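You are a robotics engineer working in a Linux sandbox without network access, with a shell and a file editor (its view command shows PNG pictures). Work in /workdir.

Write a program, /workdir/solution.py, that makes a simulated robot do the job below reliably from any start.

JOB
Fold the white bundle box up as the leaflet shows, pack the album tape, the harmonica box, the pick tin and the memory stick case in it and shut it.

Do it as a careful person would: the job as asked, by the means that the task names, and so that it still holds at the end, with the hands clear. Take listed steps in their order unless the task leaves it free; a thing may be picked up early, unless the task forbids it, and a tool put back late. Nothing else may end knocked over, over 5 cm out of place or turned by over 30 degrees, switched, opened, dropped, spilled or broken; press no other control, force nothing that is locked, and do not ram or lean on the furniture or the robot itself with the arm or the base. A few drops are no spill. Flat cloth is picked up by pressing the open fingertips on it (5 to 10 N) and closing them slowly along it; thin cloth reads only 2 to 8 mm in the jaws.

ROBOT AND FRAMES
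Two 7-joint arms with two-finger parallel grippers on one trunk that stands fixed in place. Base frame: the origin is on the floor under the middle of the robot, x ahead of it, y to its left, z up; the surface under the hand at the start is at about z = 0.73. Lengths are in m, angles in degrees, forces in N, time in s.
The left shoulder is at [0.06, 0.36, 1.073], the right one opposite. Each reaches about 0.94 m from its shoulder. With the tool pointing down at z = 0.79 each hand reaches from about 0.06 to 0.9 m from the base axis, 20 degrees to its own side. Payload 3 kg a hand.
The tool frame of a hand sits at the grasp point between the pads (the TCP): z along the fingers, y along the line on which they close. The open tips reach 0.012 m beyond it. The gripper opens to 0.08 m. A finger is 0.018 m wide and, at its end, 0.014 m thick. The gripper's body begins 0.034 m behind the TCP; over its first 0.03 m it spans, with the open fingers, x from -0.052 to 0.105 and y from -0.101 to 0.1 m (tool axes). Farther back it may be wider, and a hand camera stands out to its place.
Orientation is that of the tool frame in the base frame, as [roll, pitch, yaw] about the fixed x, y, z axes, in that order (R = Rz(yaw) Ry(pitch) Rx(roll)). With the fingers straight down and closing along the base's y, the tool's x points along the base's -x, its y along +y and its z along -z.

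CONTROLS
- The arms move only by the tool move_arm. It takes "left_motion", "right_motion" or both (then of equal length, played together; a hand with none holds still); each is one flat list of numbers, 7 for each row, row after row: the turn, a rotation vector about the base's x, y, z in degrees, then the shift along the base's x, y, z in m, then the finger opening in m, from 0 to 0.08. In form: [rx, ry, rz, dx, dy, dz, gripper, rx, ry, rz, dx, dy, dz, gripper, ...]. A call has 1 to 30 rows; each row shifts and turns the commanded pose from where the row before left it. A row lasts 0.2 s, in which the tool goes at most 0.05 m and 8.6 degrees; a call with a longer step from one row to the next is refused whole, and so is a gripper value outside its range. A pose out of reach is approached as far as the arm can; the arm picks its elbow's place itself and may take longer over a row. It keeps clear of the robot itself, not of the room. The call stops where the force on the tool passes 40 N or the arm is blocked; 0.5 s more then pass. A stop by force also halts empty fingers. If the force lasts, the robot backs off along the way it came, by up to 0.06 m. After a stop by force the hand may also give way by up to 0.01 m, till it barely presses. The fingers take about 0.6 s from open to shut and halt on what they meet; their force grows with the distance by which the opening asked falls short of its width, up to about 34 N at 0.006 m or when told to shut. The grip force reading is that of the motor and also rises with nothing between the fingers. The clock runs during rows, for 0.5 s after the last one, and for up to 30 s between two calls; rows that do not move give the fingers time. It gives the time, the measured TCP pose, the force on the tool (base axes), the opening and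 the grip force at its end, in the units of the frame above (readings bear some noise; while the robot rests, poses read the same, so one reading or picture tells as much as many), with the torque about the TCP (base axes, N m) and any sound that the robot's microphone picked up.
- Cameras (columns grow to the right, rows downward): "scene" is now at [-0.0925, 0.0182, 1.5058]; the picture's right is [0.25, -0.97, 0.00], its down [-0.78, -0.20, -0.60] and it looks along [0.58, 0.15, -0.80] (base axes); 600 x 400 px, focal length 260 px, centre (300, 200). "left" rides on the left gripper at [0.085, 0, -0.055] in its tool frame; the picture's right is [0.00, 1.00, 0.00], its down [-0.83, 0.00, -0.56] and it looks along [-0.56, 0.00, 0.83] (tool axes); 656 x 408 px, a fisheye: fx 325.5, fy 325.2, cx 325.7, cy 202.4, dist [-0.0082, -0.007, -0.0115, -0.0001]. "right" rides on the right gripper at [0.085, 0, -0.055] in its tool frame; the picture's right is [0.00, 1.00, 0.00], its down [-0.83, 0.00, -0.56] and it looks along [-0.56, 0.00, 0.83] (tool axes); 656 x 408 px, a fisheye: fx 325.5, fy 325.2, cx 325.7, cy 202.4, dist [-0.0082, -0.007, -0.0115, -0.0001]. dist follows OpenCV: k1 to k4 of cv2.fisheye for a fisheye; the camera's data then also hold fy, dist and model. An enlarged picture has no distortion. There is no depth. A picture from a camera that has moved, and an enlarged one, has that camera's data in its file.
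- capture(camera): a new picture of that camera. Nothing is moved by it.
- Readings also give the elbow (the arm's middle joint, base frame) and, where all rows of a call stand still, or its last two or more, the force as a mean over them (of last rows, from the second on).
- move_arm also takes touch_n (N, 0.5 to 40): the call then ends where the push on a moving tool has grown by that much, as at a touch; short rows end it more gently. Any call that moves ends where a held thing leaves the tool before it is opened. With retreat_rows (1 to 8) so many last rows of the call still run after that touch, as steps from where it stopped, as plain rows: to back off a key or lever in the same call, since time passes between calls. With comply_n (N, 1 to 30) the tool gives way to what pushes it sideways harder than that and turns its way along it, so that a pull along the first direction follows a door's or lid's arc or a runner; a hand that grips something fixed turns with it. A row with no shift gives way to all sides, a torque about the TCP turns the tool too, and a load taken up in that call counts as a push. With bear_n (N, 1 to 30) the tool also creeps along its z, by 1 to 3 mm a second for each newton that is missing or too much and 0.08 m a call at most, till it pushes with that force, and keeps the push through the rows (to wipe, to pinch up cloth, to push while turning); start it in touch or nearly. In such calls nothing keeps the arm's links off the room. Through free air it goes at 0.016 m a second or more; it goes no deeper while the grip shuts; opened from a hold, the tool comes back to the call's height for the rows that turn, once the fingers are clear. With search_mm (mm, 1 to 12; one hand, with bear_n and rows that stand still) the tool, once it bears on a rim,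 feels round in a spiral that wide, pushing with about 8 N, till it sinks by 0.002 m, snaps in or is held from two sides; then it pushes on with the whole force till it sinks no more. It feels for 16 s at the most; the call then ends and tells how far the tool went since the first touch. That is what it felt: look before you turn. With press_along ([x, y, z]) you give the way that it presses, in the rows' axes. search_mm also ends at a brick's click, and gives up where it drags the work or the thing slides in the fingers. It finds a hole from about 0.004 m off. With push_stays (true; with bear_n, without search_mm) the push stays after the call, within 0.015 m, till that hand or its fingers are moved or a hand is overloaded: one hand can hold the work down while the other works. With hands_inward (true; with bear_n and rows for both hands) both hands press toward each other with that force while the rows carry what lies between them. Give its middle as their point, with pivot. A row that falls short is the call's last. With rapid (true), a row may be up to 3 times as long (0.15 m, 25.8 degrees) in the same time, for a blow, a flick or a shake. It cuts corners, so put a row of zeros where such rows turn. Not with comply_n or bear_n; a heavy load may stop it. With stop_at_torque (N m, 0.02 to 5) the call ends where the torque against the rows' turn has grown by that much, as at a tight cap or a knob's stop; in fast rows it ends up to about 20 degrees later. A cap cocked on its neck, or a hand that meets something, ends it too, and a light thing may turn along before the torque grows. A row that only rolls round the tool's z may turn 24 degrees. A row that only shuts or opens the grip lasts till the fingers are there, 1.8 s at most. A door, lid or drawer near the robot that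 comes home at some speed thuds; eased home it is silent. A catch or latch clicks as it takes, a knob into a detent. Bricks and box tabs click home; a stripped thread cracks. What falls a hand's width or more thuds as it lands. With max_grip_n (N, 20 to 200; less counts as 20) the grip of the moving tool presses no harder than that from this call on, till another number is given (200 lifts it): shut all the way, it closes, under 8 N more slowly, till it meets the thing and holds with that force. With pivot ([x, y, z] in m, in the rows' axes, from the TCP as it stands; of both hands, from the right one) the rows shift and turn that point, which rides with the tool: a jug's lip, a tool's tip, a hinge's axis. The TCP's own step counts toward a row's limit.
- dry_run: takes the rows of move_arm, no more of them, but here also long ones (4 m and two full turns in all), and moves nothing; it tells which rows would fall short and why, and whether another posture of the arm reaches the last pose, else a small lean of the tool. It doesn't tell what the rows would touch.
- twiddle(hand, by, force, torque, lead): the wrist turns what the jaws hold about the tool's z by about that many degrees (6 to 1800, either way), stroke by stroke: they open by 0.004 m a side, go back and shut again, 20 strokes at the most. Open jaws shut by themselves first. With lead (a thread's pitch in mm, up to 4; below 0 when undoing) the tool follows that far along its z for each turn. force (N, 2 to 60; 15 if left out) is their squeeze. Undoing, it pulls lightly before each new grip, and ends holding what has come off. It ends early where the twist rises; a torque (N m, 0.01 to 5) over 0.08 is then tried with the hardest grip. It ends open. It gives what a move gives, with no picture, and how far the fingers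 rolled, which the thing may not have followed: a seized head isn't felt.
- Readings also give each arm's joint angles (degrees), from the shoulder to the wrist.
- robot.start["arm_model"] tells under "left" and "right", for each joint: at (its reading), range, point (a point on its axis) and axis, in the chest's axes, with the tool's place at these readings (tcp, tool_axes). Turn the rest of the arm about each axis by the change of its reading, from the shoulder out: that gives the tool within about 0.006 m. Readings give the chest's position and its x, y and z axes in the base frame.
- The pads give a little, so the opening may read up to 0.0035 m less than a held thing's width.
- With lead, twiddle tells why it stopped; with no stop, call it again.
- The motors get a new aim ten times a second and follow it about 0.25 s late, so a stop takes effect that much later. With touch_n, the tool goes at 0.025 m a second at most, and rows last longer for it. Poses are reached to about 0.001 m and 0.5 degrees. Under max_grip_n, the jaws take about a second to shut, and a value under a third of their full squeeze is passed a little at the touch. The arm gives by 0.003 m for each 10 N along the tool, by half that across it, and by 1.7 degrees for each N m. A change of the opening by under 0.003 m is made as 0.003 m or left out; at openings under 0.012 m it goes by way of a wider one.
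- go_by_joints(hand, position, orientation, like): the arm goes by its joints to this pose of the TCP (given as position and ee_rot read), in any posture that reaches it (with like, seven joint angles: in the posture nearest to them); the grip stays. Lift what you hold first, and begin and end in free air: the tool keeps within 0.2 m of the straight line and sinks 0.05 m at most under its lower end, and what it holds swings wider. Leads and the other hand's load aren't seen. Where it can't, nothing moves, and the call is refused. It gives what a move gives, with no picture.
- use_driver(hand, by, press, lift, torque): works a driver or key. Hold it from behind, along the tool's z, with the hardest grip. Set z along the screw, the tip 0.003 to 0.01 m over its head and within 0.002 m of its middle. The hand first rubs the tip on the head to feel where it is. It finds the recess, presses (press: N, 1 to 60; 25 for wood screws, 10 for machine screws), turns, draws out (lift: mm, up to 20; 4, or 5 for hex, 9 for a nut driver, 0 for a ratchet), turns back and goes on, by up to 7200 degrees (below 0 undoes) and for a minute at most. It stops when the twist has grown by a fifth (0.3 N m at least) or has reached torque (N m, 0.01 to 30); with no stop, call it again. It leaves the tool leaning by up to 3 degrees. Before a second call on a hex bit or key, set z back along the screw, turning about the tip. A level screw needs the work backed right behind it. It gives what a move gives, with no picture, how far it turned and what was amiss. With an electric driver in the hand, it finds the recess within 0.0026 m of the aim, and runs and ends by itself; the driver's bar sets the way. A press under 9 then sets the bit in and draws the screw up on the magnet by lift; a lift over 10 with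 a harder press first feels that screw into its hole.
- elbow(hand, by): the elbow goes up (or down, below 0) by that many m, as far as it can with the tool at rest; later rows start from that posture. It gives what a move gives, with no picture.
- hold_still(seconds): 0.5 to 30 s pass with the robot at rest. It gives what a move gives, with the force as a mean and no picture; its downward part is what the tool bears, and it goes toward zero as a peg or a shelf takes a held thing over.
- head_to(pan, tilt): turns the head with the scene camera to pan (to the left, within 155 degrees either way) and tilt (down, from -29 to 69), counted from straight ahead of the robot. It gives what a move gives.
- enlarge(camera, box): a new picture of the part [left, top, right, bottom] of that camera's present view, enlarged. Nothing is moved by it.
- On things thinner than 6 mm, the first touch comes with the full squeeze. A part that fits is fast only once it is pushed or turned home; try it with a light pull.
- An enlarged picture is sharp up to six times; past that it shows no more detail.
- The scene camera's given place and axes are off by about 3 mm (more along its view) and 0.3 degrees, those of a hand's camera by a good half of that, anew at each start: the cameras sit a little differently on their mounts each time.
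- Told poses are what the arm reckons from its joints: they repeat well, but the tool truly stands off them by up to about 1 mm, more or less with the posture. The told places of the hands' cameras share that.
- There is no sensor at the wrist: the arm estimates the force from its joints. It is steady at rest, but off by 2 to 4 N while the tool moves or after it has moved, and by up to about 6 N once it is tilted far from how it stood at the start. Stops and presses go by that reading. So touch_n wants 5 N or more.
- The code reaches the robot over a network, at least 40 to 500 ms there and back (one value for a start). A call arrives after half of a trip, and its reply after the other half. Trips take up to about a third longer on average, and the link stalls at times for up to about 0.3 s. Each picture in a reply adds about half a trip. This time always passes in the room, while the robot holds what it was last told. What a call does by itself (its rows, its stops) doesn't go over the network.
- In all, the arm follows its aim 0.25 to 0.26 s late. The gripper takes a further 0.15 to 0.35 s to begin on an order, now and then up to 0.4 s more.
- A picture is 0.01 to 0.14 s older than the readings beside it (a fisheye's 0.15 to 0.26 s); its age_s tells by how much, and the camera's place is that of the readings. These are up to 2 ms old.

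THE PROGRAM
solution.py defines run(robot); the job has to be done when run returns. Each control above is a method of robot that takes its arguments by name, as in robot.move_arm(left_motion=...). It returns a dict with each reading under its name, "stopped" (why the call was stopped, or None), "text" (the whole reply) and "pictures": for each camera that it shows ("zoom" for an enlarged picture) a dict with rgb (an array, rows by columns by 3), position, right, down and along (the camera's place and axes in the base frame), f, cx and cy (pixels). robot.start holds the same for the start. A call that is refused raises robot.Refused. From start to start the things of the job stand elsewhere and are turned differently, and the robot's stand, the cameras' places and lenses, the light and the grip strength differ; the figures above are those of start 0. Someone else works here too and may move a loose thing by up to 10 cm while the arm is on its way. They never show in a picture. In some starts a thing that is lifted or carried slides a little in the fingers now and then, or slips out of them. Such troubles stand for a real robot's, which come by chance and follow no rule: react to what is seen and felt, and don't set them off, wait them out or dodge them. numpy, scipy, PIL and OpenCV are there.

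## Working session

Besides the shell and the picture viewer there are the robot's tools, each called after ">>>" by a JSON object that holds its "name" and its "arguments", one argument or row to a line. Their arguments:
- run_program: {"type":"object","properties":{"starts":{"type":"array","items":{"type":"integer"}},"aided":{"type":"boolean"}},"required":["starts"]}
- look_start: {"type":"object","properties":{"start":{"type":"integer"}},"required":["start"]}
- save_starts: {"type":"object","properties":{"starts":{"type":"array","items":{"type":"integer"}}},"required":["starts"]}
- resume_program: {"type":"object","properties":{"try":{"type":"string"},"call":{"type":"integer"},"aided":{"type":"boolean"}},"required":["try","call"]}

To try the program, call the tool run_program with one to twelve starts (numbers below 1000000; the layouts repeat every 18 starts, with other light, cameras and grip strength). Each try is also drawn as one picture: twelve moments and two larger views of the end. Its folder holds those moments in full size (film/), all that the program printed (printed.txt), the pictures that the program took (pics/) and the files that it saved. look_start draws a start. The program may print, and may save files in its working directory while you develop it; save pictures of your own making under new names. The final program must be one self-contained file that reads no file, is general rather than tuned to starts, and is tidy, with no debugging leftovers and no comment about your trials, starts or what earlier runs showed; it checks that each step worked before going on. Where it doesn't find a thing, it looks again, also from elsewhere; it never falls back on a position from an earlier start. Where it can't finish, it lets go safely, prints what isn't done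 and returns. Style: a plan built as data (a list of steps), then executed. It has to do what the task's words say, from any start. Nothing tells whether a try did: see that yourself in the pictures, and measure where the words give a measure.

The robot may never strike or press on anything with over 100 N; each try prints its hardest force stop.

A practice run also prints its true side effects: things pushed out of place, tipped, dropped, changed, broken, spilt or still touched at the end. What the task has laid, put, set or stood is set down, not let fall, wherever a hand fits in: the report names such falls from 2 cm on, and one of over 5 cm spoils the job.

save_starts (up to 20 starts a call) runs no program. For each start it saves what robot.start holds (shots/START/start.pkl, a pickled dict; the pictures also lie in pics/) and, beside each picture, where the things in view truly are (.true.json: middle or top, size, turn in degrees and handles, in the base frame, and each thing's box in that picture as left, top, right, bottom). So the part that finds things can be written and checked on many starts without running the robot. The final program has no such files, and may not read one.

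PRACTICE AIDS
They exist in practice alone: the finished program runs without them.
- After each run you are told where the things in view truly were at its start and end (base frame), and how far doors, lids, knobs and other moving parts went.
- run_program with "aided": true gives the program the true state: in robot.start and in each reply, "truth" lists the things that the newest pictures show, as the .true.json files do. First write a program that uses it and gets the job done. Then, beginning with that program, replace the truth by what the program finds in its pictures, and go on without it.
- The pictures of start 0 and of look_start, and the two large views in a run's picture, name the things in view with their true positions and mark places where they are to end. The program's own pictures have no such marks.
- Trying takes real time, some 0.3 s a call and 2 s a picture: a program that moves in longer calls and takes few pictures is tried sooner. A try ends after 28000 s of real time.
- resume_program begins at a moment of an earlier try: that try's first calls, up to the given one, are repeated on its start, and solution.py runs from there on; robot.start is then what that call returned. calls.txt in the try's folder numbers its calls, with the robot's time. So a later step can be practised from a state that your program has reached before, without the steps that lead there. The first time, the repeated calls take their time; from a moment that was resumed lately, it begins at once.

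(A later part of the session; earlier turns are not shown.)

```bash
cd /workdir/dev; cat src/g_job.py
```

```text
# ---------------------------------------------------------------- the job

HAND_AT = {FAR: "left", NEAR: "right"}
BACK, FRONT = 1, -1
OVER_BACK, OVER_FRONT = hand_rot(90, 0, 12), hand_rot(270, 0, -12)

Pair = namedtuple("Pair", "name hinge width bite_v squeeze twist sweep_v stagger spread stop elbow bend rest")
SIDES = Pair("side", 106.5, 51.0, 50, 20, -20, 0, 28, 76, (103.5, 3), 32, 140, 82)
WINGS = Pair("wing", 102.0, 42.5, 210, 18, -25, 240, 5, 34, (102.5, -1), 20, 168, 92)
# A rising panel's angle, the push on it (N) and the hand's lean, which keeps the floor from lifting.
SWEEP = [(28, 14, 2), (40, 11, -4), (55, 9, -8), (70, 7, -10), (90, 6, -9), (110, 6, 0),
         (125, 6, 7), (140, 6, 10), (155, 8, 13), (168, 10, 13)]


def require(condition, complaint):
    if not condition:
        raise Unfinished(complaint)


def stations(table):
    """Where the box is to lie for each part of the work."""
    wings_x = min(table.leaflet - 160, table.edge + 254)
    wings_yaw = np.interp(wings_x, (475, 520, 590), (22, 34, 40))
    return {"fold": Place(min(table.leaflet - 230, table.edge + 185), table.board + 240, 0),
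            "wings": Place(wings_x, table.board + 121 + wings_yaw, wings_yaw),
            "pack": Place(np.clip(510, table.edge + 125, table.leaflet - 135), table.board + 125, 5)}


def pad(side, u, v, z, lean, opening, twist=0):
    """The pad of the outer finger, facing the box's middle from that side."""
    rot = hand_rot(180 - 90 * side + twist, side * lean)
    return low((side * u, v, z), rot, opening, RIM * np.sign(twist), opening / 2)


def flank(pair, side, u, z, lean=4):
    """Both fingers' narrow faces, facing the box's middle from that side."""
    return low((side * u, pair.sweep_v + side * pair.stagger, z), hand_rot(180, side * lean), pair.spread, side * RIM)


def on_panel(pair, angle, push):
    """Where a flank has to aim to bear on a rising panel with that push (N)."""
    if angle <= 95:
        return (pair.hinge + pair.width * cos(angle) + 1.5 * sin(angle) - push / 2.1,
                max(1, pair.width * sin(angle) - 1.5 * cos(angle) - 7.5))
    radius = pair.width - np.interp(angle, (140, 168), (8.5, 19))
    return (pair.hinge + radius * cos(angle) + (1.5 - push / 2.3) * sin(angle),
            1.5 + radius * sin(angle) - (1.5 - push / 2.8) * cos(angle))


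def at_ear(side, end, angle, rise=0, gap=0):
    """The outer finger behind an ear that is turned in by that angle.

    At the ear nearest to the left shoulder the hand leans away from it, for the elbow's sake.
    """
    outward, opening, past = (np.interp(angle, *ends) for ends in (
        ((60, 120), (5, -5)), ((60, 120), (36, 14)), ((70, 110), (0, FINGER))))
    u = 108 - 44 * sin(angle) + (1.5 + gap) * cos(angle) - past
    v = 83.3 + 44 * cos(angle) + (1.5 + gap) * sin(angle)
    if (side, end) == (NEAR, BACK):
        outward, opening, rise = -15, 80, rise + 15
    rot = hand_rot(180 - 90 * end, side * outward, end * 12)
    return at((side * u, end * v, 19 + rise), rot, opening, -RIM, side * end * opening / 2)


def palm(u, z, roll, opening=10):
    """The underside of the left gripper's body, laid across the box's back end."""
    return at((u, 89, z), hand_rot(90, roll, 12), opening, depth=46.5)


def trailing(v, z, opening, lean, u=0):
    """The pad of the right hand's finger that faces the lid."""
    return at((u, v, z), hand_rot(180, 0, -lean), opening, y=-opening / 2)


def leading(v, z, opening, lean, thickness=0.0):
    """The pad (or, with its thickness, the back) of the right hand's finger nearest to the lid."""
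    return at((0, v, z), hand_rot(180, 0, -lean), opening, y=opening / 2 + thickness)


def side_grip(z, opening, tilt=0, v=-25, lean=12):
    """The right hand's fingers on both faces of the near side, tilting the box about its front edge."""
    front, raised = np.array([0, -88, 0]), turn("x", tilt)
    return Pose(front + raised.apply((-106.5, v, z) - front), raised * hand_rot(270, 0, -lean), opening)


def flap_pad(v, z, lean, opening, depth=16, u=10):
    """The pad of the left hand's finger that is farthest from the front wall."""
    return at((u, v, z), hand_rot(180, 0, lean), opening, y=opening / 2, depth=depth)


def lifter(v, z, lean=33, opening=0, depth=22, u=10):
    """The back of the left hand's finger that is nearest to the front wall."""
    return at((u, v, z), hand_rot(180, 0, lean), opening, y=-opening / 2 - FINGER - 0.17 * depth, depth=depth)


def lid_end(angle, radius=215):
    """The lid's end, when it swings with the back wall about the floor's edge."""
    return 86.5 + radius * cos(angle), 1.5 + radius * sin(angle)


def straddle(lean, v=92, z=40):
    """The open left hand astride the box's back edge: one pad behind the back wall, one on the lid."""
    return flap_pad(v, z, lean, 80, 0, 0)


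def tucker(v, z):
    """The right fingers' narrow faces, facing the lid."""
    return at((0, v, z), hand_rot(270, 0, -23), 60, -RIM)


class Job:
    def __init__(self, robot):
        self.robot, self.arms = robot, Arms(robot)
        self.box, self.stations, self.goods, self.white = {}, {}, {}, {}
        self.grip = None

    # -------- looking

    def picture(self, camera, white=None):
        return Picture(camera, self.robot.capture(camera=camera)["pictures"][camera], white)

    def adopt(self, state):
        self.box = state
        self.arms.place = Place(state["x"], state["y"], state["yaw"])

    def look(self, cameras, creases=()):
        """Measures the box's place and these creases, starting from the angles given for them."""
        time.sleep(0.3)
        pictures, creases = [self.picture(camera) for camera in cameras], dict(creases)
        spreads = {"x": 10, "y": 10, "yaw": 3, **dict.fromkeys(creases, 15)}
        fit = fit_box(pictures, {**self.box, **self.arms.place._asdict(), **creases}, spreads)
        for name in creases:
            for angle in range(0, 101, 20) if fit.doubt[name] > 3 else ():
                other = fit_box(pictures, {**fit.state, name: angle}, spreads)
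                if other.support > fit.support + 10 and other.doubt[name] < 2:
                    fit = other
        self.adopt(fit.state)
        return fit

    def shows(self, goal):
        """Whether each of these creases was last seen folded by at least its angle."""
        return all(self.box.get(name, 0) >= angle for name, angle in goal.items())

    def find_blank(self):
        pictures = [Picture(camera, data) for camera, data in self.robot.start["pictures"].items()]
        scene = next(picture for picture in pictures if picture.camera == "scene")
        score, guess = search_box(scene, {"x": 520, "y": 150, "yaw": 0}, 200, np.arange(-60, 61, 4))
        require(score > 0.3, "the blank is not seen")
        self.adopt(fit_box(pictures, guess, {"x": 10, "y": 10, "yaw": 4, **mount_spreads(CAMERAS)}, 20)[0])
        table = survey_table(scene, self.box)
        self.stations = stations(table)
        for good in GOODS:
            guess = Found((table.edge + table.leaflet) / 2, table.board - 140, 0, FELT, 0, 0)
            self.goods[good] = fit_good(scene, self.box, good, guess, 270, self.goods.items(), good.faces[:1])[1]

    def calibrate(self):
        """Finds how the cameras sit on their mounts, from two views of the blank with each hand."""
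        pictures = [self.picture(camera) for camera in CAMERAS]
        self.white = {picture.camera: picture.white for picture in pictures}
        self.reach_edges(SIDES)
        pictures += [self.picture(camera) for camera in HANDS]
        self.adopt(fit_box(pictures, self.box, {"x": 10, "y": 10, "yaw": 3, **mount_spreads(CAMERAS)})[0])

    # -------- moving the box

    def elbow_out(self, most):
        """How far the left elbow swings out to clear the right arm; less where the table ends close by."""
        return self.roomy(17, most * np.interp(self.stations["fold"].y, (115, 250), (0.55, 1)))

    def roomy(self, tight, wide):
        """A measure that is kept tight where the right hand has to work close to the left shoulder."""
        return np.interp(self.stations["fold"].x, (400, 450), (tight, wide))

    def lies_at(self, station):
        miss = np.subtract(self.arms.place, self.stations[station])
        return np.hypot(miss[0], miss[1]) < 7 and abs(miss[2]) < 2.5

    def drag_blank(self):
        def fingers(z):
            return low((70, 160, z), hand_rot(180, 0, 10), 0), low((-20, -105, z), hand_rot(180), 0)

        for _ in range(5):
            self.arms.move(*fingers(130))
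            self.look(CAMERAS)
            if self.lies_at("fold"):
                return
            self.arms.move(*fingers(12))
            self.arms.move(*fingers(-1.5), step=4)
            self.arms.slide(HANDS, self.stations["fold"])
        raise Trouble("the blank does not follow the fingers")

    def take_near_side(self, v=-25, lean=12):
        self.arms.move(right=[side_grip(z, 30, 0, v, lean) for z in (130, 40)])
        self.arms.move(right=side_grip(40, 0, 0, v, lean), hold=3)
        require(self.arms.pose("right").opening < 8, "the near side is not between the fingers")

    def release_near_side(self):
        pose = self.arms.aim("right")._replace(opening=30)
        self.arms.move(right=[pose, pose, pose._replace(point=pose.point + (0, 0, 90))])

    def slide_box(self, station):
        self.take_near_side()
        self.arms.slide(["right"], self.stations[station])

    # -------- sides and wings

    def start_crease(self, pair, side):
        """Clamps the blank between two pads, one of which lifts its edge till the crease takes a set."""
        arms, edge = self.arms, pair.hinge + pair.width
        opening = 46 if pair is WINGS else 76 if side == FAR else self.roomy(76, 46)
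        biter, holder = HAND_AT[side], HAND_AT[-side]

        def pads(u, z, other_u, other_z):
            return {biter: pad(side, u, pair.bite_v, z, 3.5, opening),
                    holder: pad(-side, other_u, pair.bite_v, other_z, 1.5, 80, pair.twist)}

        arms.move(**pads(edge + 13, 30, edge + 13, 30))
        arms.move(**pads(edge + 13, 4, edge + 13, 4), step=10)
        arms.move(**pads(edge + 11, -2, edge + 11, -1), step=3)
        arms.move(**pads(edge - 4, -2, edge - 4, -1), step=3, hold=1)
        u, other_u = (abs(arms.pose(hand).point[0] - pads(0, 0, 0, 0)[hand].point[0]) for hand in (biter, holder))
        u, shortening = u - 7, 0
        arms.move(**pads(u, -2, other_u - 5, -8), step=2, hold=1)
        for z in pair.width * np.array([0.18, 0.3, 0.41, 0.51]):
            u += shortening - np.clip((pair.squeeze - side * arms.force(biter)[0]) / 1.8, -3, 3)
            shortening = pair.width - np.sqrt(pair.width ** 2 - (z + 1) ** 2)
            u -= shortening
            arms.move(**pads(u, z, other_u - 5, -8), step=2, hold=1)
        arms.move(**pads(edge - 2.5, pair.width / 3, other_u - 5, -8), step=4)
        arms.move(**pads(edge + 13, 12, edge + 13, 8), step=4)
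        arms.move(**pads(edge + 13, 40, edge + 13, 40))
        name = f"{SIDE_NAME[side]} {pair.name}"
        self.look(CAMERAS, {name: 9})

    def beside_near_edge(self, pair, v, z, twist=0):
        return pad(NEAR, pair.hinge + pair.width + self.roomy(10, 30), v, z, self.roomy(0, 8), 60, twist)

    def reach_edges(self, pair):
        self.arms.swing("left", pad(FAR, pair.hinge + pair.width + 13, pair.bite_v, 85, 3.5, 76), self.elbow_out(pair.elbow))
        self.arms.swing("right", self.beside_near_edge(pair, pair.bite_v - 90, 85, pair.twist), -5)
        self.arms.move(right=self.beside_near_edge(pair, pair.bite_v, 50, pair.twist))

    def turn_hands(self, pair):
        """Turns the hands from their pads to their flanks."""
        edge = pair.hinge + pair.width
        self.arms.move([pad(FAR, edge + 12, pair.bite_v, 70, 3.5, 76), flank(pair, FAR, edge + 12, 70)],
                       [self.beside_near_edge(pair, pair.bite_v, 45), flank(pair, NEAR, edge + 8, 45, self.roomy(0, 6))])

    def raise_panel(self, pair, side):
        """One hand sweeps a panel up and far over, while the other backs the box low on the opposite side."""
        arms, edge = self.arms, pair.hinge + pair.width
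        name, opposite = (f"{SIDE_NAME[way]} {pair.name}" for way in (side, -side))
        upright = self.box[opposite] > 60
        stop, height, tilt, clear = (*pair.stop, 19, 28) if upright else (edge - 1, 3, 0, 9)

        def flanks(spot, back, z=height):
            return flank(pair, side, *spot), flank(pair, -side, stop + back, z, tilt)

        def go(path, **manner):
            arms.move(**dict(zip((HAND_AT[side], HAND_AT[-side]), map(list, zip(*path)))), **manner)

        start = max(22, self.box[name] + 8)
        go([flanks((edge + 8, 55, 0), clear, 60), flanks((edge + 8, 12, 0), clear, 12)])
        go([flanks((edge + 6, 3, 0), 9, 3), flanks((*on_panel(pair, start - 8, 8), 2), -4)], step=4)
        go([flanks((*on_panel(pair, angle, push), lean), -push / 2.1)
            for angle, push, lean in SWEEP if start <= angle <= pair.bend], step=4, spin=3)
        arms.wait(5)
        go([*(flanks((*on_panel(pair, angle, 0), 7), 2, 3) for angle in (140, 110)),
            flanks((pair.hinge + 20, pair.width - 8), 9, 4), flanks((edge - 12, pair.width - 8), clear, 8),
            flanks((edge - 12, 70), clear, 60)], step=12)
        self.look(CAMERAS, {name: pair.rest})

    # -------- ears and front wall

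    def hold_floor(self):
        self.arms.move(flank(SIDES, FAR, 135, 110), low((-120, -120, 100), hand_rot(180), 60))
        self.arms.move(low((80, 140, 120), hand_rot(180), 60))
        self.arms.swing("left", low((40, 130, 120), OVER_BACK, 36), self.elbow_out(22))
        self.arms.swing("right", low((0, -80, 110), OVER_FRONT, 80), -5)
        self.look(CAMERAS)
        self.arms.move(right=[low((0, -50, z), OVER_FRONT, 80) for z in (90, 10)])
        self.arms.move(right=low((0, -50, -5), OVER_FRONT, 80), step=4)

    def fold_ear(self, side, end):
        hand, top = ("left", 168) if end == BACK else ("right", 164)
        name = f"{SIDE_NAME[side]} {'back' if end == BACK else 'front'} ear"
        self.arms.move(**{hand: [at_ear(side, end, 0, rise, 17) for rise in (60, 0)]})
        self.arms.move(**{hand: [at_ear(side, end, angle) for angle in (*range(0, 141, 20), top)]}, step=9, hold=5)
        self.arms.move(**{hand: [*(at_ear(side, end, angle) for angle in (140, 115, 90)),
                                 at_ear(side, end, 80, 13, 6), at_ear(side, end, 80, 60, 12)]}, step=25)
        self.look([hand, "scene"], {name: 87, f"{SIDE_NAME[side]} side": 66 if end == BACK else 90})

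    def hold_sides(self):
        """Lays the left gripper's body on the back ears, which holds both sides upright and the box down."""
        def prop(u, z):
            return low((u, -45, z), OVER_FRONT, 0, y=-FINGER)

        arms = self.arms
        arms.move([palm(20, 110, 5), palm(20, 72, 5)])
        arms.move([palm(20, 67, 5), palm(10, 62, 5), palm(0, 56, 5), palm(-1, 52, 5)], step=4)
< truncated lines 303-326 >
...leading(-180, 55, 0, 15, FINGER))
        arms.move(right=[leading(*spot, FINGER) for spot in (
            (-150, 60, 0, 18), (-122, 68, 0, 20), (-95, 75, 20, 20))], step=8)
        arms.move(right=[leading(*spot, FINGER) for spot in ((-78, 76, 30, 20), (-66, 73, 30, 20), (-55.5, 66, 30, 20))]
                  + [leading(*spot) for spot in (
                      (-56, 55, 38, 15), (-46, 49, 46, 10), (-36, 42, 56, 5), (-39.7, 26.7, 52, 0), (-47.8, 17, 44, -2),
                      (-56, 10.5, 36, -4), (-64, 10, 27, -5))], step=4, spin=5, hold=2)
        require(arms.pose("right").opening < 32, "the inner wall is not down")

    def lock_tabs(self):
        """Squeezes the double wall. Rolling the hand lifts the tabs over the floor, and then into their slots."""
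        def squeeze(lean, by=6.0, z=12):
            opening = arms.pose("right").opening
            arms.move(right=trailing(-88.5, z, opening, lean)._replace(opening=opening - by), step=2, spin=2.5, hold=2)

        arms, before = self.arms, self.arms.clicks
        for lean in (-3, 3, 9, 14, 7, 2, 0) * 7:
            squeeze(lean)
            if lean == 0 or arms.clicks > before:
                squeeze(0, -1.5, 10)
                squeeze(0, -1, -4 if arms.pose("right").opening < 13 else 8)
                if arms.clicks > before:
                    break
        require(arms.clicks > before, "the tabs do not click home")
        arms.move(right=[leading(-76, 12, 14, 0), leading(-68, 12, 30, 0), leading(-68, 90, 30, 0)], step=15)
        arms.move([palm(-1, 58, 0, 30), palm(0, 170, 0, 30)])
        arms.move(low((60, 160, 150), OVER_BACK, 30), side_grip(130, 30))
        self.look(CAMERAS, {"front": 90, "top": 85, "inner": 95})

    def go_to_wings(self):
        self.arms.move(low((110, 180, 170), OVER_BACK, 30), side_grip(130, 30))
        self.slide_box("wings")

    # -------- flap and back wall

    def go_to_packing(self):
        self.arms.move(low((130, 260, 160), hand_rot(180), 30), [side_grip(130, 30)])
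        self.look(CAMERAS)
        self.slide_box("pack")

    def fold_flap(self):
        def pinch(swing, bend=113, opening=0, back=0):
            v, z = lid_end(swing, 214 - 3 * min(1, swing / 50))
            return flap_pad(v + (43 + back) * cos(bend), z + (43 + back) * sin(bend), 90 - bend, opening)

        arms = self.arms
        arms.swing("left", flap_pad(340, 110, 20, 80), 0)
        self.look(CAMERAS)
        arms.move([flap_pad(373, 60, 35, 80), flap_pad(373, 22, 35, 80)])
        arms.move(right=side_grip(40, 0, 6), spin=1.5, hold=1)
        arms.move(flap_pad(343, 22, 35, 80), step=10)
        arms.move(right=[side_grip(40, 0), side_grip(36, 0)], step=2, spin=1.5)
        arms.move([flap_pad(300 + 43 * cos(bend), z + 43 * sin(bend), lean, opening) for bend, z, lean, opening in (
            (0, 22, 35, 30), (20, 16, 32, 16), (45, 8, 26, 8), (70, 1, 20, 0), (90, 1, 0, 0), (113, 1, -23, 0))],
            step=5, spin=4, hold=2)
        arms.move([pinch(swing) for swing in (10, 25, 40, 52)], step=14, hold=10)
        arms.move([pinch(35), pinch(24, 100), pinch(24, 100, 20), pinch(24, 95, 40, 35), lifter(345, 120, 25)], step=18)
        self.look(["left", "scene"], {"back": 6, "lid": 9, "flap": 58})

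    def lid_swing(self):
        """The angle at which the lid's end stands over the floor's back edge."""
        back, lid = self.box["back"], self.box["back"] + self.box["lid"]
        return np.degrees(np.arctan2(51 * sin(back) + 163 * sin(lid), 51 * cos(back) + 163 * cos(lid)))

    def raise_back(self):
        arms = self.arms
        v, z = lid_end(max(8, self.lid_swing() - 1))
        arms.move([lifter(v + 38, z), lifter(v + 3, z)])
        arms.move([lifter(*lid_end(swing)) for swing in np.linspace(self.lid_swing() + 7, 102, 7)], step=16, hold=1)
        arms.move([*(lifter(*lid_end(swing)) for swing in (80, 60, 45)), lifter(295, 150), lifter(295, 200, 15)], step=25)
        self.look(CAMERAS, {"back": 35, "lid": 8})

    # -------- packing

    def see_good(self, good, camera="right", span=130, stay=0.0):
        """Looks for a thing within span of where it was last seen, and tells whether it is there."""
        time.sleep(0.3)
        picture, found = self.picture(camera, self.white[camera]), self.goods[good]
        others = [(other, self.goods[other]) for other in GOODS[:GOODS.index(good)]]
        for _ in range(2):
            score, found = fit_good(picture, self.box, good, found, span, others, stay=stay)
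            floor = self.floor_under(good, found, picture)
            if score < 0.9 or floor == found.floor:
                break
            found, span = found._replace(floor=floor), 30
        if score >= 0.9:
            self.goods[good] = found
        return score >= 0.9

    def floor_under(self, good, found, picture):
        if np.all(abs(self.in_box(corners(good, found).mean(0)))[:2] < (106, 86)):
            return CARD
        around = corners(good._replace(length=good.length + 30), found._replace(width=found.width + 30, floor=0, height=0))
        return 0 if is_table(picture.colours(picture.pixels(around, self.box))).mean() > 0.7 else FELT

    def in_box(self, points):
        return to_box(Pose(points, Rotation.identity(), 0), self.arms.place).point

    def find_good(self, good):
        """Looks down on a thing. If it is not where it was, it is sought from high over the box and the board."""
        last, box = self.goods[good], self.arms.place
        views = [("right", 40, -100), ("right", 0, -300), ("right", -150, -250), ("scene", -100, -420)]
        for view in [None] + views:
            if view:
                self.goods[good] = last
                self.arms.move(right=Pose(np.array([*view[1:], 250]), hand_rot(180), 60))
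                if not self.see_good(good, view[0], 330):
                    continue
            self.hover(good, 70)
            if self.see_good(good):
                return
        self.goods[good] = last
        raise Trouble(f"the {good.name} is not seen")

    def over(self, good, z, opening):
        """The right hand ready to grip a thing, at that height over the table."""
        found = self.goods[good]
        heading = 200 if good is TIN else (found.yaw - 140) % 180 + 140
        return to_box(Pose(np.array([found.x, found.y, z]), hand_rot(heading), opening), self.arms.place)

    def hover(self, good, rise):
        found = self.goods[good]
        z = TIP + max(62, found.floor + found.height + 20) + rise
        self.arms.move(right=self.over(good, z, min(80, found.width + (12 if found.floor == CARD else 26))))

    def come_over(self, good):
        """Brings the open hand close over a thing, and makes sure that the thing is still there."""
        for _ in range(4):
            before = self.goods[good]
            self.hover(good, 0)
            if self.see_good(good, stay=0.3) and np.hypot(*np.subtract(self.goods[good], before)[:2]) < 6:
                return
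            self.hover(good, 70)
            self.find_good(good)
        raise Trouble(f"the {good.name} is not seen clearly")

    def pick(self, good):
        """Grips a thing from above and lifts it. The grip is the TCP's height over its underside."""
        arms, found = self.arms, self.goods[good]
        grip = TIP + (found.height - 20 if found.height > 40 else found.height / 2 - 1)
        arms.move(right=self.over(good, found.floor + grip, arms.aim("right").opening), step=5, touch_n=9)
        arms.move(right=self.over(good, found.floor + grip, found.width - 8), hold=3)
        if abs(arms.pose("right").opening - found.width) > 4:
            raise Trouble(f"the {good.name} is not between the fingers")
        self.grip = (good, grip)
        arms.move(right=self.over(good, 71 + grip, found.width - 8), step=20, carrying=True)

    def carry_over(self, good, v):
        """Brings the held thing over the box. Gives the u for the hand, allowing for a slide in the fingers."""
        arms, width, grip = self.arms, self.goods[good].width, self.grip[1]
        arms.move(right=Pose(np.array([max(good.u, 10), v, 71 + grip]), hand_rot(good.camera), width - 8),
                  step=25, carrying=True)
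        if arms.pose("right").opening < width - 4:
            raise Trouble(f"the {good.name} has slipped out")
        if good is TIN:
            return good.u
        time.sleep(0.3)
        slid = near_end(self.picture("right", self.white["right"]), self.box, good,
                        arms.measured("right").point - (0, 0, grip), arms.place.yaw + good.camera) - good.length / 2
        return good.u + (slid if 3 < abs(slid) < 27 else 0)

    def lower(self, good, pose):
        """Lowers the held thing till it stands, at the pose or on something a little higher."""
        try:
            self.arms.move(right=pose, step=5, spin=2, carrying=True, touch_n=9)
        except Trouble:
            if self.arms.pose("right").point[2] > pose.point[2] + 26:
                raise
        x, y, _ = self.arms.measured("right").point
        self.goods[good], self.grip = self.goods[good]._replace(x=x, y=y, yaw=self.arms.place.yaw, floor=CARD), None

    def set_down(self, good):
        arms, width, grip = self.arms, self.goods[good].width, self.grip[1]
        pose = Pose(np.array([self.carry_over(good, good.v), good.v, 69 + grip]), hand_rot(good.camera), width - 8)
        arms.move(right=pose, carrying=True)
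        self.lower(good, pose._replace(point=pose.point - (0, 0, 69 - CARD)))
        arms.move(right=arms.aim("right")._replace(opening=width + 7), hold=2)
        arms.move(right=pose._replace(point=pose.point + (0, 0, 40), opening=width + 7), step=15)

    def lay_down(self, good):
        """Stands the tape aslant in the box, lowers it onto its face with one finger and slides it forward."""
        def slanting(z, lean, opening=self.goods[good].width - 8):
            return at((u, 5, z), hand_rot(180, 0, -lean), opening, y=-self.goods[good].width / 2, depth=TIP - grip)

        def behind(v, z):
            return Pose(np.array([u, v, z]), hand_rot(180), 0)

        arms, grip = self.arms, self.grip[1]
        u = self.carry_over(good, 13)
        arms.move(right=slanting(69, 3), carrying=True)
        self.lower(good, slanting(CARD - 0.5, 21))
        arms.move(right=slanting(CARD, 21, 70), hold=1)
        arms.move(right=trailing(-53, 26, 70, 8, u), step=4, spin=3)
        arms.move(right=[behind(-10, 90)._replace(opening=70), behind(65, 90), behind(65, 27)])
        arms.move(right=behind(good.v + 45, 25), step=6)
        arms.move(right=[behind(good.v + 50, 30), behind(good.v + 50, 110), behind(good.v, 130)._replace(opening=60)])

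    def is_packed(self, good):
        u, v, z = self.in_box(corners(good, self.goods[good])).T
        return abs(u).max() < 103 and v.min() > -74 and v.max() < 84 and z.max() < 50

    def pack(self, good):
        self.find_good(good)
        for _ in range(3):
            miss = self.in_box(corners(good, self.goods[good]).mean(0))[:2] - (good.u, good.v)
            if self.is_packed(good) and np.hypot(*miss) < 10:
                break
            self.come_over(good)
            self.pick(good)
            (self.lay_down if self.goods[good].height > 40 else self.set_down)(good)
            if not self.see_good(good, span=60):
                self.find_good(good)
        require(self.is_packed(good), f"the {good.name} does not lie in the box")

    # -------- shutting

    def raise_lid(self):
        """Swings the back wall upright and the lid forward, till its flap hangs over the front wall."""
        def on_lid(angle, radius, lean=33):
            return lifter(86.5 - radius * sin(angle) + 1.5 * cos(angle), 52.5 + radius * cos(angle) + 1.5 * sin(angle),
                          lean, 80, 0, 0)

        arms = self.arms
        v, z = lid_end(self.lid_swing() - 11)
        arms.move(lifter(v + 20, z + 110, 20, 80, u=0), side_grip(130, 30, 0, -50, 28))
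        self.look(CAMERAS)
        self.take_near_side(-50, 28)
        arms.move(lifter(v + 20, z, 33, 80, u=0), side_grip(36, 0, 0, -50, 28))
        arms.move([lifter(*lid_end(swing), 33, 80, u=0) for swing in np.linspace(self.lid_swing() - 9, 100, 6)],
                  step=16, hold=1)
        arms.move([on_lid(30, 130), on_lid(42, 102)], step=10)
        arms.move(right=side_grip(42, 20, 0, -50, 28), hold=2)
        arms.move(right=[side_grip(80, 20, 0, -80, 28), Pose(np.array([-100, -190, 110]), hand_rot(270, 0, -20), 60),
                         tucker(-170, 80)], step=25)
        arms.move([on_lid(55, 82, 30), straddle(29, 97), straddle(29)], step=6, spin=3, hold=1)
        self.look(["right", "scene"], {"back": 90, "lid": 66, "flap": 58})

    def shut_lid(self):
        """Bends the flap in with the right hand, and presses the lid home with the left."""
        arms = self.arms
        back = arms.aim("left").point[1] - straddle(29, 0).point[1]
        arms.move(right=tucker(-120, 72), step=15)
        arms.move(right=[tucker(*spot) for spot in ((-100, 71), (-89, 65), (-79, 60), (-70, 58))], step=4)
        arms.move([straddle(24, back), straddle(20, back)], step=3, spin=1.5, hold=1)
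        arms.move(right=tucker(-105, 62), step=8)
        arms.move([straddle(10, back), straddle(6.5, back)], step=3, spin=1.5, hold=5)
        arms.move([straddle(10, back + 6, 50), straddle(10, back + 30, 160)], [tucker(-115, 70), tucker(-170, 150)], step=15)
        self.look(CAMERAS, {"back": 90, "lid": 90, "flap": 88})

    # -------- after trouble

    def let_go(self):
        """Puts back what is held, opens the fingers and draws both hands up."""
        arms = self.arms
        if self.grip:
            (good, grip), self.grip = self.grip, None
            found, pose = self.goods[good], arms.aim("right")
            with suppress(Trouble):
                pose.point[2] = 71 + grip
                arms.move(right=[pose, self.over(good, 71 + grip, pose.opening)], step=20, carrying=True)
                arms.move(right=self.over(good, found.floor + grip, pose.opening), step=5, touch_n=9)
        for hand in ("right", "left") * 2:
            pose = arms.pose(hand)
            if pose.point[2] < 170:
                opened = pose._replace(opening=min(80, pose.opening + 10))
                drawn = pose.point + pose.rot.apply([0, 0, -50])
                with suppress(Trouble):
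                    arms.move(**{hand: [opened, opened, opened._replace(point=drawn),
                                        opened._replace(point=np.r_[drawn[:2], max(drawn[2], 190)])]}, step=15)

    def look_afresh(self, creases):
        """Brings both hands high over the box, and finds it and the angles of these creases again."""
        self.arms.swing("left", Pose(np.array([70, 250, 250]), hand_rot(180), 60), 0)
        self.arms.swing("right", Pose(np.array([-30, -130, 210]), hand_rot(180), 60), 0)
        self.look(CAMERAS, {name: self.box.get(name, 0) for name in creases})
```

```bash
cd /workdir/dev; sed -n 296,332p src/g_job.py; cat src/h_plan.py; cat src/f_arms.py
```

```text
        """Lays the left gripper's body on the back ears, which holds both sides upright and the box down."""
        def prop(u, z):
            return low((u, -45, z), OVER_FRONT, 0, y=-FINGER)

        arms = self.arms
        arms.move([palm(20, 110, 5), palm(20, 72, 5)])
        arms.move([palm(20, 67, 5), palm(10, 62, 5), palm(0, 56, 5), palm(-1, 52, 5)], step=4)
        arms.move(right=[low((0, -50, 8), OVER_FRONT, 80), low((0, -45, 85), OVER_FRONT, 60),
                         prop(-138, 85), prop(-138, 38)])
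        arms.move(right=prop(-108, 42), step=7)
        arms.move([palm(-1, 50, 2.5), palm(-1, 43, 0, 30)], [prop(-108, 42), prop(-120, 42)], step=3, spin=1.5)
        arms.move(right=[prop(-125, 90), low((0, -130, 110), OVER_FRONT, 36)])
        self.look(["right", "scene"], {"far side": 90, "near side": 90})
        require(self.shows({"far side": 83, "near side": 83}), "the sides are not upright")

    def raise_front(self):
        arms = self.arms
        arms.move(right=[trailing(-205, 90, 80, 3), trailing(-203, 8, 80, 3)])
        arms.move(right=[trailing(v, z, 80, 3) for v, z in (
            (-200, -0.5), (-188, -0.5), (-186, 12), (-179.5, 24), (-170, 33))], step=3, hold=1)
        arms.move(right=[trailing(-186, 24, 80, 3), trailing(-200, 10, 80, 8), trailing(-200, 2.5, 80, 10)], step=6)
        arms.move(right=[trailing(*spot) for spot in (
            (-190, 3, 80, 12), (-186, 8, 80, 20), (-181, 18, 80, 25), (-172, 32, 80, 28), (-155, 48, 80, 28),
            (-130, 62, 70, 20), (-108, 68, 45, 10))], step=4, spin=4, hold=2)
        arms.move(right=[trailing(-150, 75, 45, 10), trailing(-170, 100, 30, 10), leading(-180, 100, 0, 10, FINGER)])
        self.look(["right", "scene"], {"front": 31, "top": 3, "inner": 14})

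    def fold_front_over(self):
        """Pushes the front wall upright and its inner half down, till the tabs meet the floor."""
        arms = self.arms
        arms.move(right=leading(-180, 55, 0, 15, FINGER))
        arms.move(right=[leading(*spot, FINGER) for spot in (
            (-150, 60, 0, 18), (-122, 68, 0, 20), (-95, 75, 20, 20))], step=8)
        arms.move(right=[leading(*spot, FINGER) for spot in ((-78, 76, 30, 20), (-66, 73, 30, 20), (-55.5, 66, 30, 20))]
                  + [leading(*spot) for spot in (
                      (-56, 55, 38, 15), (-46, 49, 46, 10), (-36, 42, 56, 5), (-39.7, 26.7, 52, 0), (-47.8, 17, 44, -2),
                      (-56, 10.5, 36, -4), (-64, 10, 27, -5))], step=4, spin=5, hold=2)


# ---------------------------------------------------------------- the plan

# A goal names creases and the least angles that they have to show. A step or stage is skipped where
# its goal is already met. A stage is begun anew when one of its steps breaks off.
Step = namedtuple("Step", "what action arguments goal", defaults=[(), {}])
Stage = namedtuple("Stage", "what goal steps")

PLAN = [
    Stage("lay the blank ready", {}, [
        Step("find the blank and the goods", Job.find_blank),
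        Step("lay the blank square", Job.drag_blank),
        Step("calibrate the cameras", Job.calibrate)]),
    Stage("raise the sides", {"far side": 68, "near side": 68}, [
        Step("reach the sides", Job.reach_edges, (SIDES,)),
        Step("start the far side's crease", Job.start_crease, (SIDES, FAR), {"far side": 5}),
        Step("start the near side's crease", Job.start_crease, (SIDES, NEAR), {"near side": 5}),
        Step("turn the hands", Job.turn_hands, (SIDES,)),
        Step("raise the far side", Job.raise_panel, (SIDES, FAR), {"far side": 68}),
        Step("raise the near side", Job.raise_panel, (SIDES, NEAR), {"near side": 68})]),
    Stage("fold the ears in and lock the front wall over them", {"front": 84}, [
        Step("hold the floor down", Job.hold_floor),
        Step("fold the near back ear", Job.fold_ear, (NEAR, BACK), {"near back ear": 75}),
        Step("fold the far back ear", Job.fold_ear, (FAR, BACK), {"far back ear": 75}),
        Step("hold the sides upright", Job.hold_sides),
        Step("fold the near front ear", Job.fold_ear, (NEAR, FRONT), {"near front ear": 75}),
        Step("fold the far front ear", Job.fold_ear, (FAR, FRONT), {"far front ear": 75}),
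        Step("raise the front wall", Job.raise_front, (), {"front": 18}),
        Step("fold the front wall over", Job.fold_front_over),
        Step("lock its tabs", Job.lock_tabs)]),
    Stage("fold the lid's wings", {"far wing": 80, "near wing": 80}, [
        Step("bring the lid within reach", Job.go_to_wings),
        Step("let go of the box", Job.release_near_side),
        Step("reach the wings", Job.reach_edges, (WINGS,)),
        Step("start the far wing's crease", Job.start_crease, (WINGS, FAR), {"far wing": 5}),
        Step("start the near wing's crease", Job.start_crease, (WINGS, NEAR), {"near wing": 5}),
        Step("turn the hands", Job.turn_hands, (WINGS,)),
        Step("raise the far wing", Job.raise_panel, (WINGS, FAR), {"far wing": 80}),
        Step("raise the near wing", Job.raise_panel, (WINGS, NEAR), {"near wing": 80})]),
    Stage("fold the lid's flap and raise the back wall", {"flap": 45, "back": 22}, [
        Step("bring the box to the goods", Job.go_to_packing),
        Step("fold the flap", Job.fold_flap, (), {"flap": 45}),
        Step("raise the back wall", Job.raise_back, (), {"back": 22}),
        Step("let go of the box", Job.release_near_side)]),
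    *(Stage(f"pack the {good.name}", {}, [Step(f"pack the {good.name}", Job.pack, (good,))]) for good in GOODS),
    Stage("shut the lid", {"back": 84, "lid": 85}, [
        Step("swing the lid over the box", Job.raise_lid),
        Step("tuck the flap in and press the lid home", Job.shut_lid)]),
]


def take_step(job, step):
    """Takes a step, and takes it again if it has run its course without result."""
    if step.goal and job.shows(step.goal):
        return
    for _ in range(3):
        try:
            step.action(job, *step.arguments)
            require(job.shows(step.goal), "the card has sprung back")
            return
        except Unfinished as complaint:
            print(f"{step.what}: {complaint}")
    raise Trouble(f"could not {step.what}")


def perform(job, stage):
    """Works through a stage, and tells whether it got done."""
    creases = {name for part in (stage, *stage.steps) for name in part.goal}
    for attempt in range(4):
        try:
            if attempt and job.white:
                job.look_afresh(sorted(creases))
                if stage.goal and job.shows(stage.goal):
                    return True
            for step in stage.steps:
                take_step(job, step)
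            if job.shows(stage.goal):
                return True
        except (Trouble, job.robot.Refused) as trouble:
            print(f"{stage.what}: {trouble}")
        job.let_go()
    return False


def run(robot):
    job = Job(robot)
    for number, stage in enumerate(PLAN):
        if not perform(job, stage):
            print("Not done: " + "; ".join(rest.what for rest in PLAN[number:]))
            return
    print("The box is folded, packed and shut.")


# ---------------------------------------------------------------- the arms

HANDS = ("left", "right")
TIP = 12.5        # from the TCP to the fingertips
FINGER = 13.0     # thickness of a fingertip
RIM = 9.0         # half of its width

Pose = namedtuple("Pose", "point rot opening")
Place = namedtuple("Place", "x y yaw")


def hand_rot(camera, lean_u=0.0, lean_v=0.0):
    """Fingers down, the hand's camera toward that heading, the wrist leaning toward +u and +v."""
    return turn("y", lean_u) * turn("x", -lean_v) * turn("z", camera) * turn("x", 180)


def at(point, rot, opening, x=0.0, y=0.0, depth=0.0):
    """The pose that brings a spot of the fingers (tool x and y, depth behind the tips) to the point."""
    return Pose(np.array(point, float) - rot.apply([x, y, TIP - depth]), rot, opening)


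def low(point, rot, opening, x=0.0, y=0.0):
    """Like at(), but the point's height is that of the fingertips' lowest corner."""
    pose = at(point, rot, opening, x, y)
    up = rot.inv().apply([0, 0, 1])
    pose.point[2] = point[2] - TIP * up[2] + RIM * abs(up[0]) + (opening / 2 + FINGER) * abs(up[1])
    return pose


def to_table(pose, place):
    heading = turn("z", place.yaw)
    return Pose(heading.apply(pose.point) + (place.x, place.y, 0), heading * pose.rot, pose.opening)


def to_box(pose, place):
    back = turn("z", -place.yaw)
    return Pose(back.apply(pose.point - (place.x, place.y, 0)), back * pose.rot, pose.opening)


def difference(start, goal):
    """The turn (a rotation vector) and the shift from one pose to another."""
    return (goal.rot * start.rot.inv()).as_rotvec(degrees=True), goal.point - start.point


def between(start, goal, row, rows):
    """The pose after so many rows. The opening changes in steps that the gripper can follow."""
    spin, shift = difference(start, goal)
    change = goal.opening - start.opening
    steps = np.clip(abs(change) // 4, 1, rows)
    return Pose(start.point + shift * row / rows, Rotation.from_rotvec(spin * row / rows, degrees=True) * start.rot,
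                start.opening + change * np.ceil(row * steps / rows) / steps)


def posture(hand, pose, elbow):
    """Joint angles that about reach the pose, with the elbow swung to the left by that angle."""
    sign, upper_arm, forearm = -1 if hand == "left" else 1, 326, 393
    way = pose.point + pose.rot.apply([0, 0, -207]) - (60, -360 * sign, 1073 - TABLE_Z)
    way[:2] -= 88 * unit(way[:2])
    span = min(np.linalg.norm(way), 700)
    bearing, rise, lift, bend = np.degrees([
        np.arctan2(way[1], way[0]), np.arcsin(unit(way)[2]),
        np.arccos((upper_arm ** 2 + span ** 2 - forearm ** 2) / (2 * upper_arm * span)),
        np.arccos((span ** 2 - upper_arm ** 2 - forearm ** 2) / (2 * upper_arm * forearm))])
    upper = Rotation.from_rotvec(-elbow * unit(way), degrees=True) * turn("ZY", [bearing, 75.4 - rise - lift])
    wrist = (upper * turn("y", bend + 26.7)).inv() * pose.rot
    joints = np.r_[upper.as_euler("ZYZ", degrees=True), bend + 26.7, wrist.as_euler("ZYZ", degrees=True)]
    joints[::2] *= sign
    joints[6] = (joints[6] + 209) % 360 - 209
    return joints.tolist()


class Arms:
    """Moves the hands through poses in the box's frame, which lies at self.place."""

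    def __init__(self, robot):
        self.robot, self.reading, self.place = robot, robot.start, Place(0, 0, 0)
        self.told = {hand: self.measured(hand) for hand in HANDS}
        self.aims = dict(self.told)
        self.clicks = 0

    def measured(self, hand):
        return Pose(1000 * np.array(self.reading[f"{hand}_position"]) - (0, 0, TABLE_Z),
                    turn("xyz", self.reading[f"{hand}_ee_rot"]), 1000 * self.reading[f"{hand}_opening"])

    def pose(self, hand):
        return to_box(self.measured(hand), self.place)

    def aim(self, hand):
        return to_box(self.aims[hand], self.place)

    def force(self, hand):
        return turn("z", -self.place.yaw).apply(self.reading[f"{hand}_force"])

    def note(self, reply):
        self.reading = reply
        self.clicks += " ".join(re.findall(r"heard:.*", reply["text"])).count("click")

    def wait(self, seconds):
        self.note(self.robot.hold_still(seconds=seconds))

    def move(self, left=None, right=None, **manner):
        """Takes each hand to its pose, or through its list of poses, side by side."""
        paths = {hand: [path] if isinstance(path, Pose) else path
                 for hand, path in zip(HANDS, (left, right)) if path is not None}
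        self.follow({hand: [to_table(pose, self.place) for pose in path] for hand, path in paths.items()}, **manner)

    def slide(self, hands, goal):
        """Moves the box's frame to the goal, and these hands with it."""
        places = [Place(*place) for place in np.linspace(self.place, goal, 7)[1:]]
        self.follow({hand: [to_table(self.aim(hand), place) for place in places] for hand in hands},
                    step=9, spin=3, hold=1)
        self.place = goal

    def follow(self, paths, step=35, spin=8, hold=0, carrying=False, **guard):
        """Goes at most step mm and spin degrees a row, and then rests for hold rows."""
        rows, last = [], self.told
        for leg in range(max(map(len, paths.values()))):
            goal = {**self.aims, **{hand: path[min(leg, len(path) - 1)] for hand, path in paths.items()}}
            count = 1
            for hand in HANDS:
                angle, way = map(np.linalg.norm, difference(last[hand], goal[hand]))
                grip = abs(goal[hand].opening - last[hand].opening)
                count = max(count, int(np.ceil(max(way / step, angle / spin, grip / 22))))
            rows += [{hand: between(last[hand], goal[hand], row + 1, count) for hand in HANDS}
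                     for row in range(count)]
            last = goal
        self.aims = last
        try:
            self.play(rows + [last] * hold, carrying, guard)
        except Trouble:
            self.aims.update({hand: self.told[hand] for hand in paths})
            raise

    def play(self, rows, carrying, guard):
        """Sends the rows. Card that springs from between the fingers, or a near miss, halts them only for a moment."""
        halts = 0
        while rows:
            count = int(np.ceil(len(rows) / np.ceil(len(rows) / 30)))
            self.send(rows[:count], guard)
            short = re.search(r"out of reach.*", self.reading["text"])
            stop = self.reading["stopped"] or short and short[0]
            if not stop:
                self.told, rows = dict(rows[count - 1]), rows[count:]
                continue
            row = min(count, int((re.search(r"row (\d+)", stop) or (0, count))[1])) - 1
            self.told = {hand: self.measured(hand)._replace(opening=rows[row][hand].opening) for hand in HANDS}
            halts += 1
            if self.reading["stopped"]:
                harmless, rows = "left the tool" in stop and not carrying, rows[row:]
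            else:
                harmless = all(np.linalg.norm(self.told[hand].point - rows[row][hand].point) < 20 for hand in HANDS)
                rows = rows[row + 1:]
            if not harmless or halts > 8:
                raise Trouble(stop.split(" (the readings")[0])
            rows[:1] = [{hand: between(self.told[hand], goal[hand], k, 3) for hand in HANDS}
                        for goal in rows[:1] for k in (1, 2, 3)]

    def send(self, rows, guard):
        motions = {}
        for hand in HANDS:
            path = [self.told[hand]] + [row[hand] for row in rows]
            numbers = np.array([np.r_[np.concatenate(difference(a, b)), np.clip(b.opening, 0, 80)]
                                for a, b in zip(path, path[1:])])
            motions[f"{hand}_motion"] = (numbers / (1, 1, 1, 1000, 1000, 1000, 1000)).ravel().tolist()
        self.note(self.robot.move_arm(**motions, **guard))

    def swing(self, hand, pose, elbow):
        """Goes to a pose in free air by the joints, with the elbow swung to the left by that angle."""
        goal = to_table(pose, self.place)
        try:
            self.note(self.robot.go_by_joints(
                hand=hand, position=((goal.point + (0, 0, TABLE_Z)) / 1000).tolist(),
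                orientation=goal.rot.as_euler("xyz", degrees=True).tolist(), like=posture(hand, goal, elbow)))
            self.told[hand] = self.measured(hand)._replace(opening=self.told[hand].opening)
        except self.robot.Refused:
            pass
        self.follow({hand: [goal]})
```

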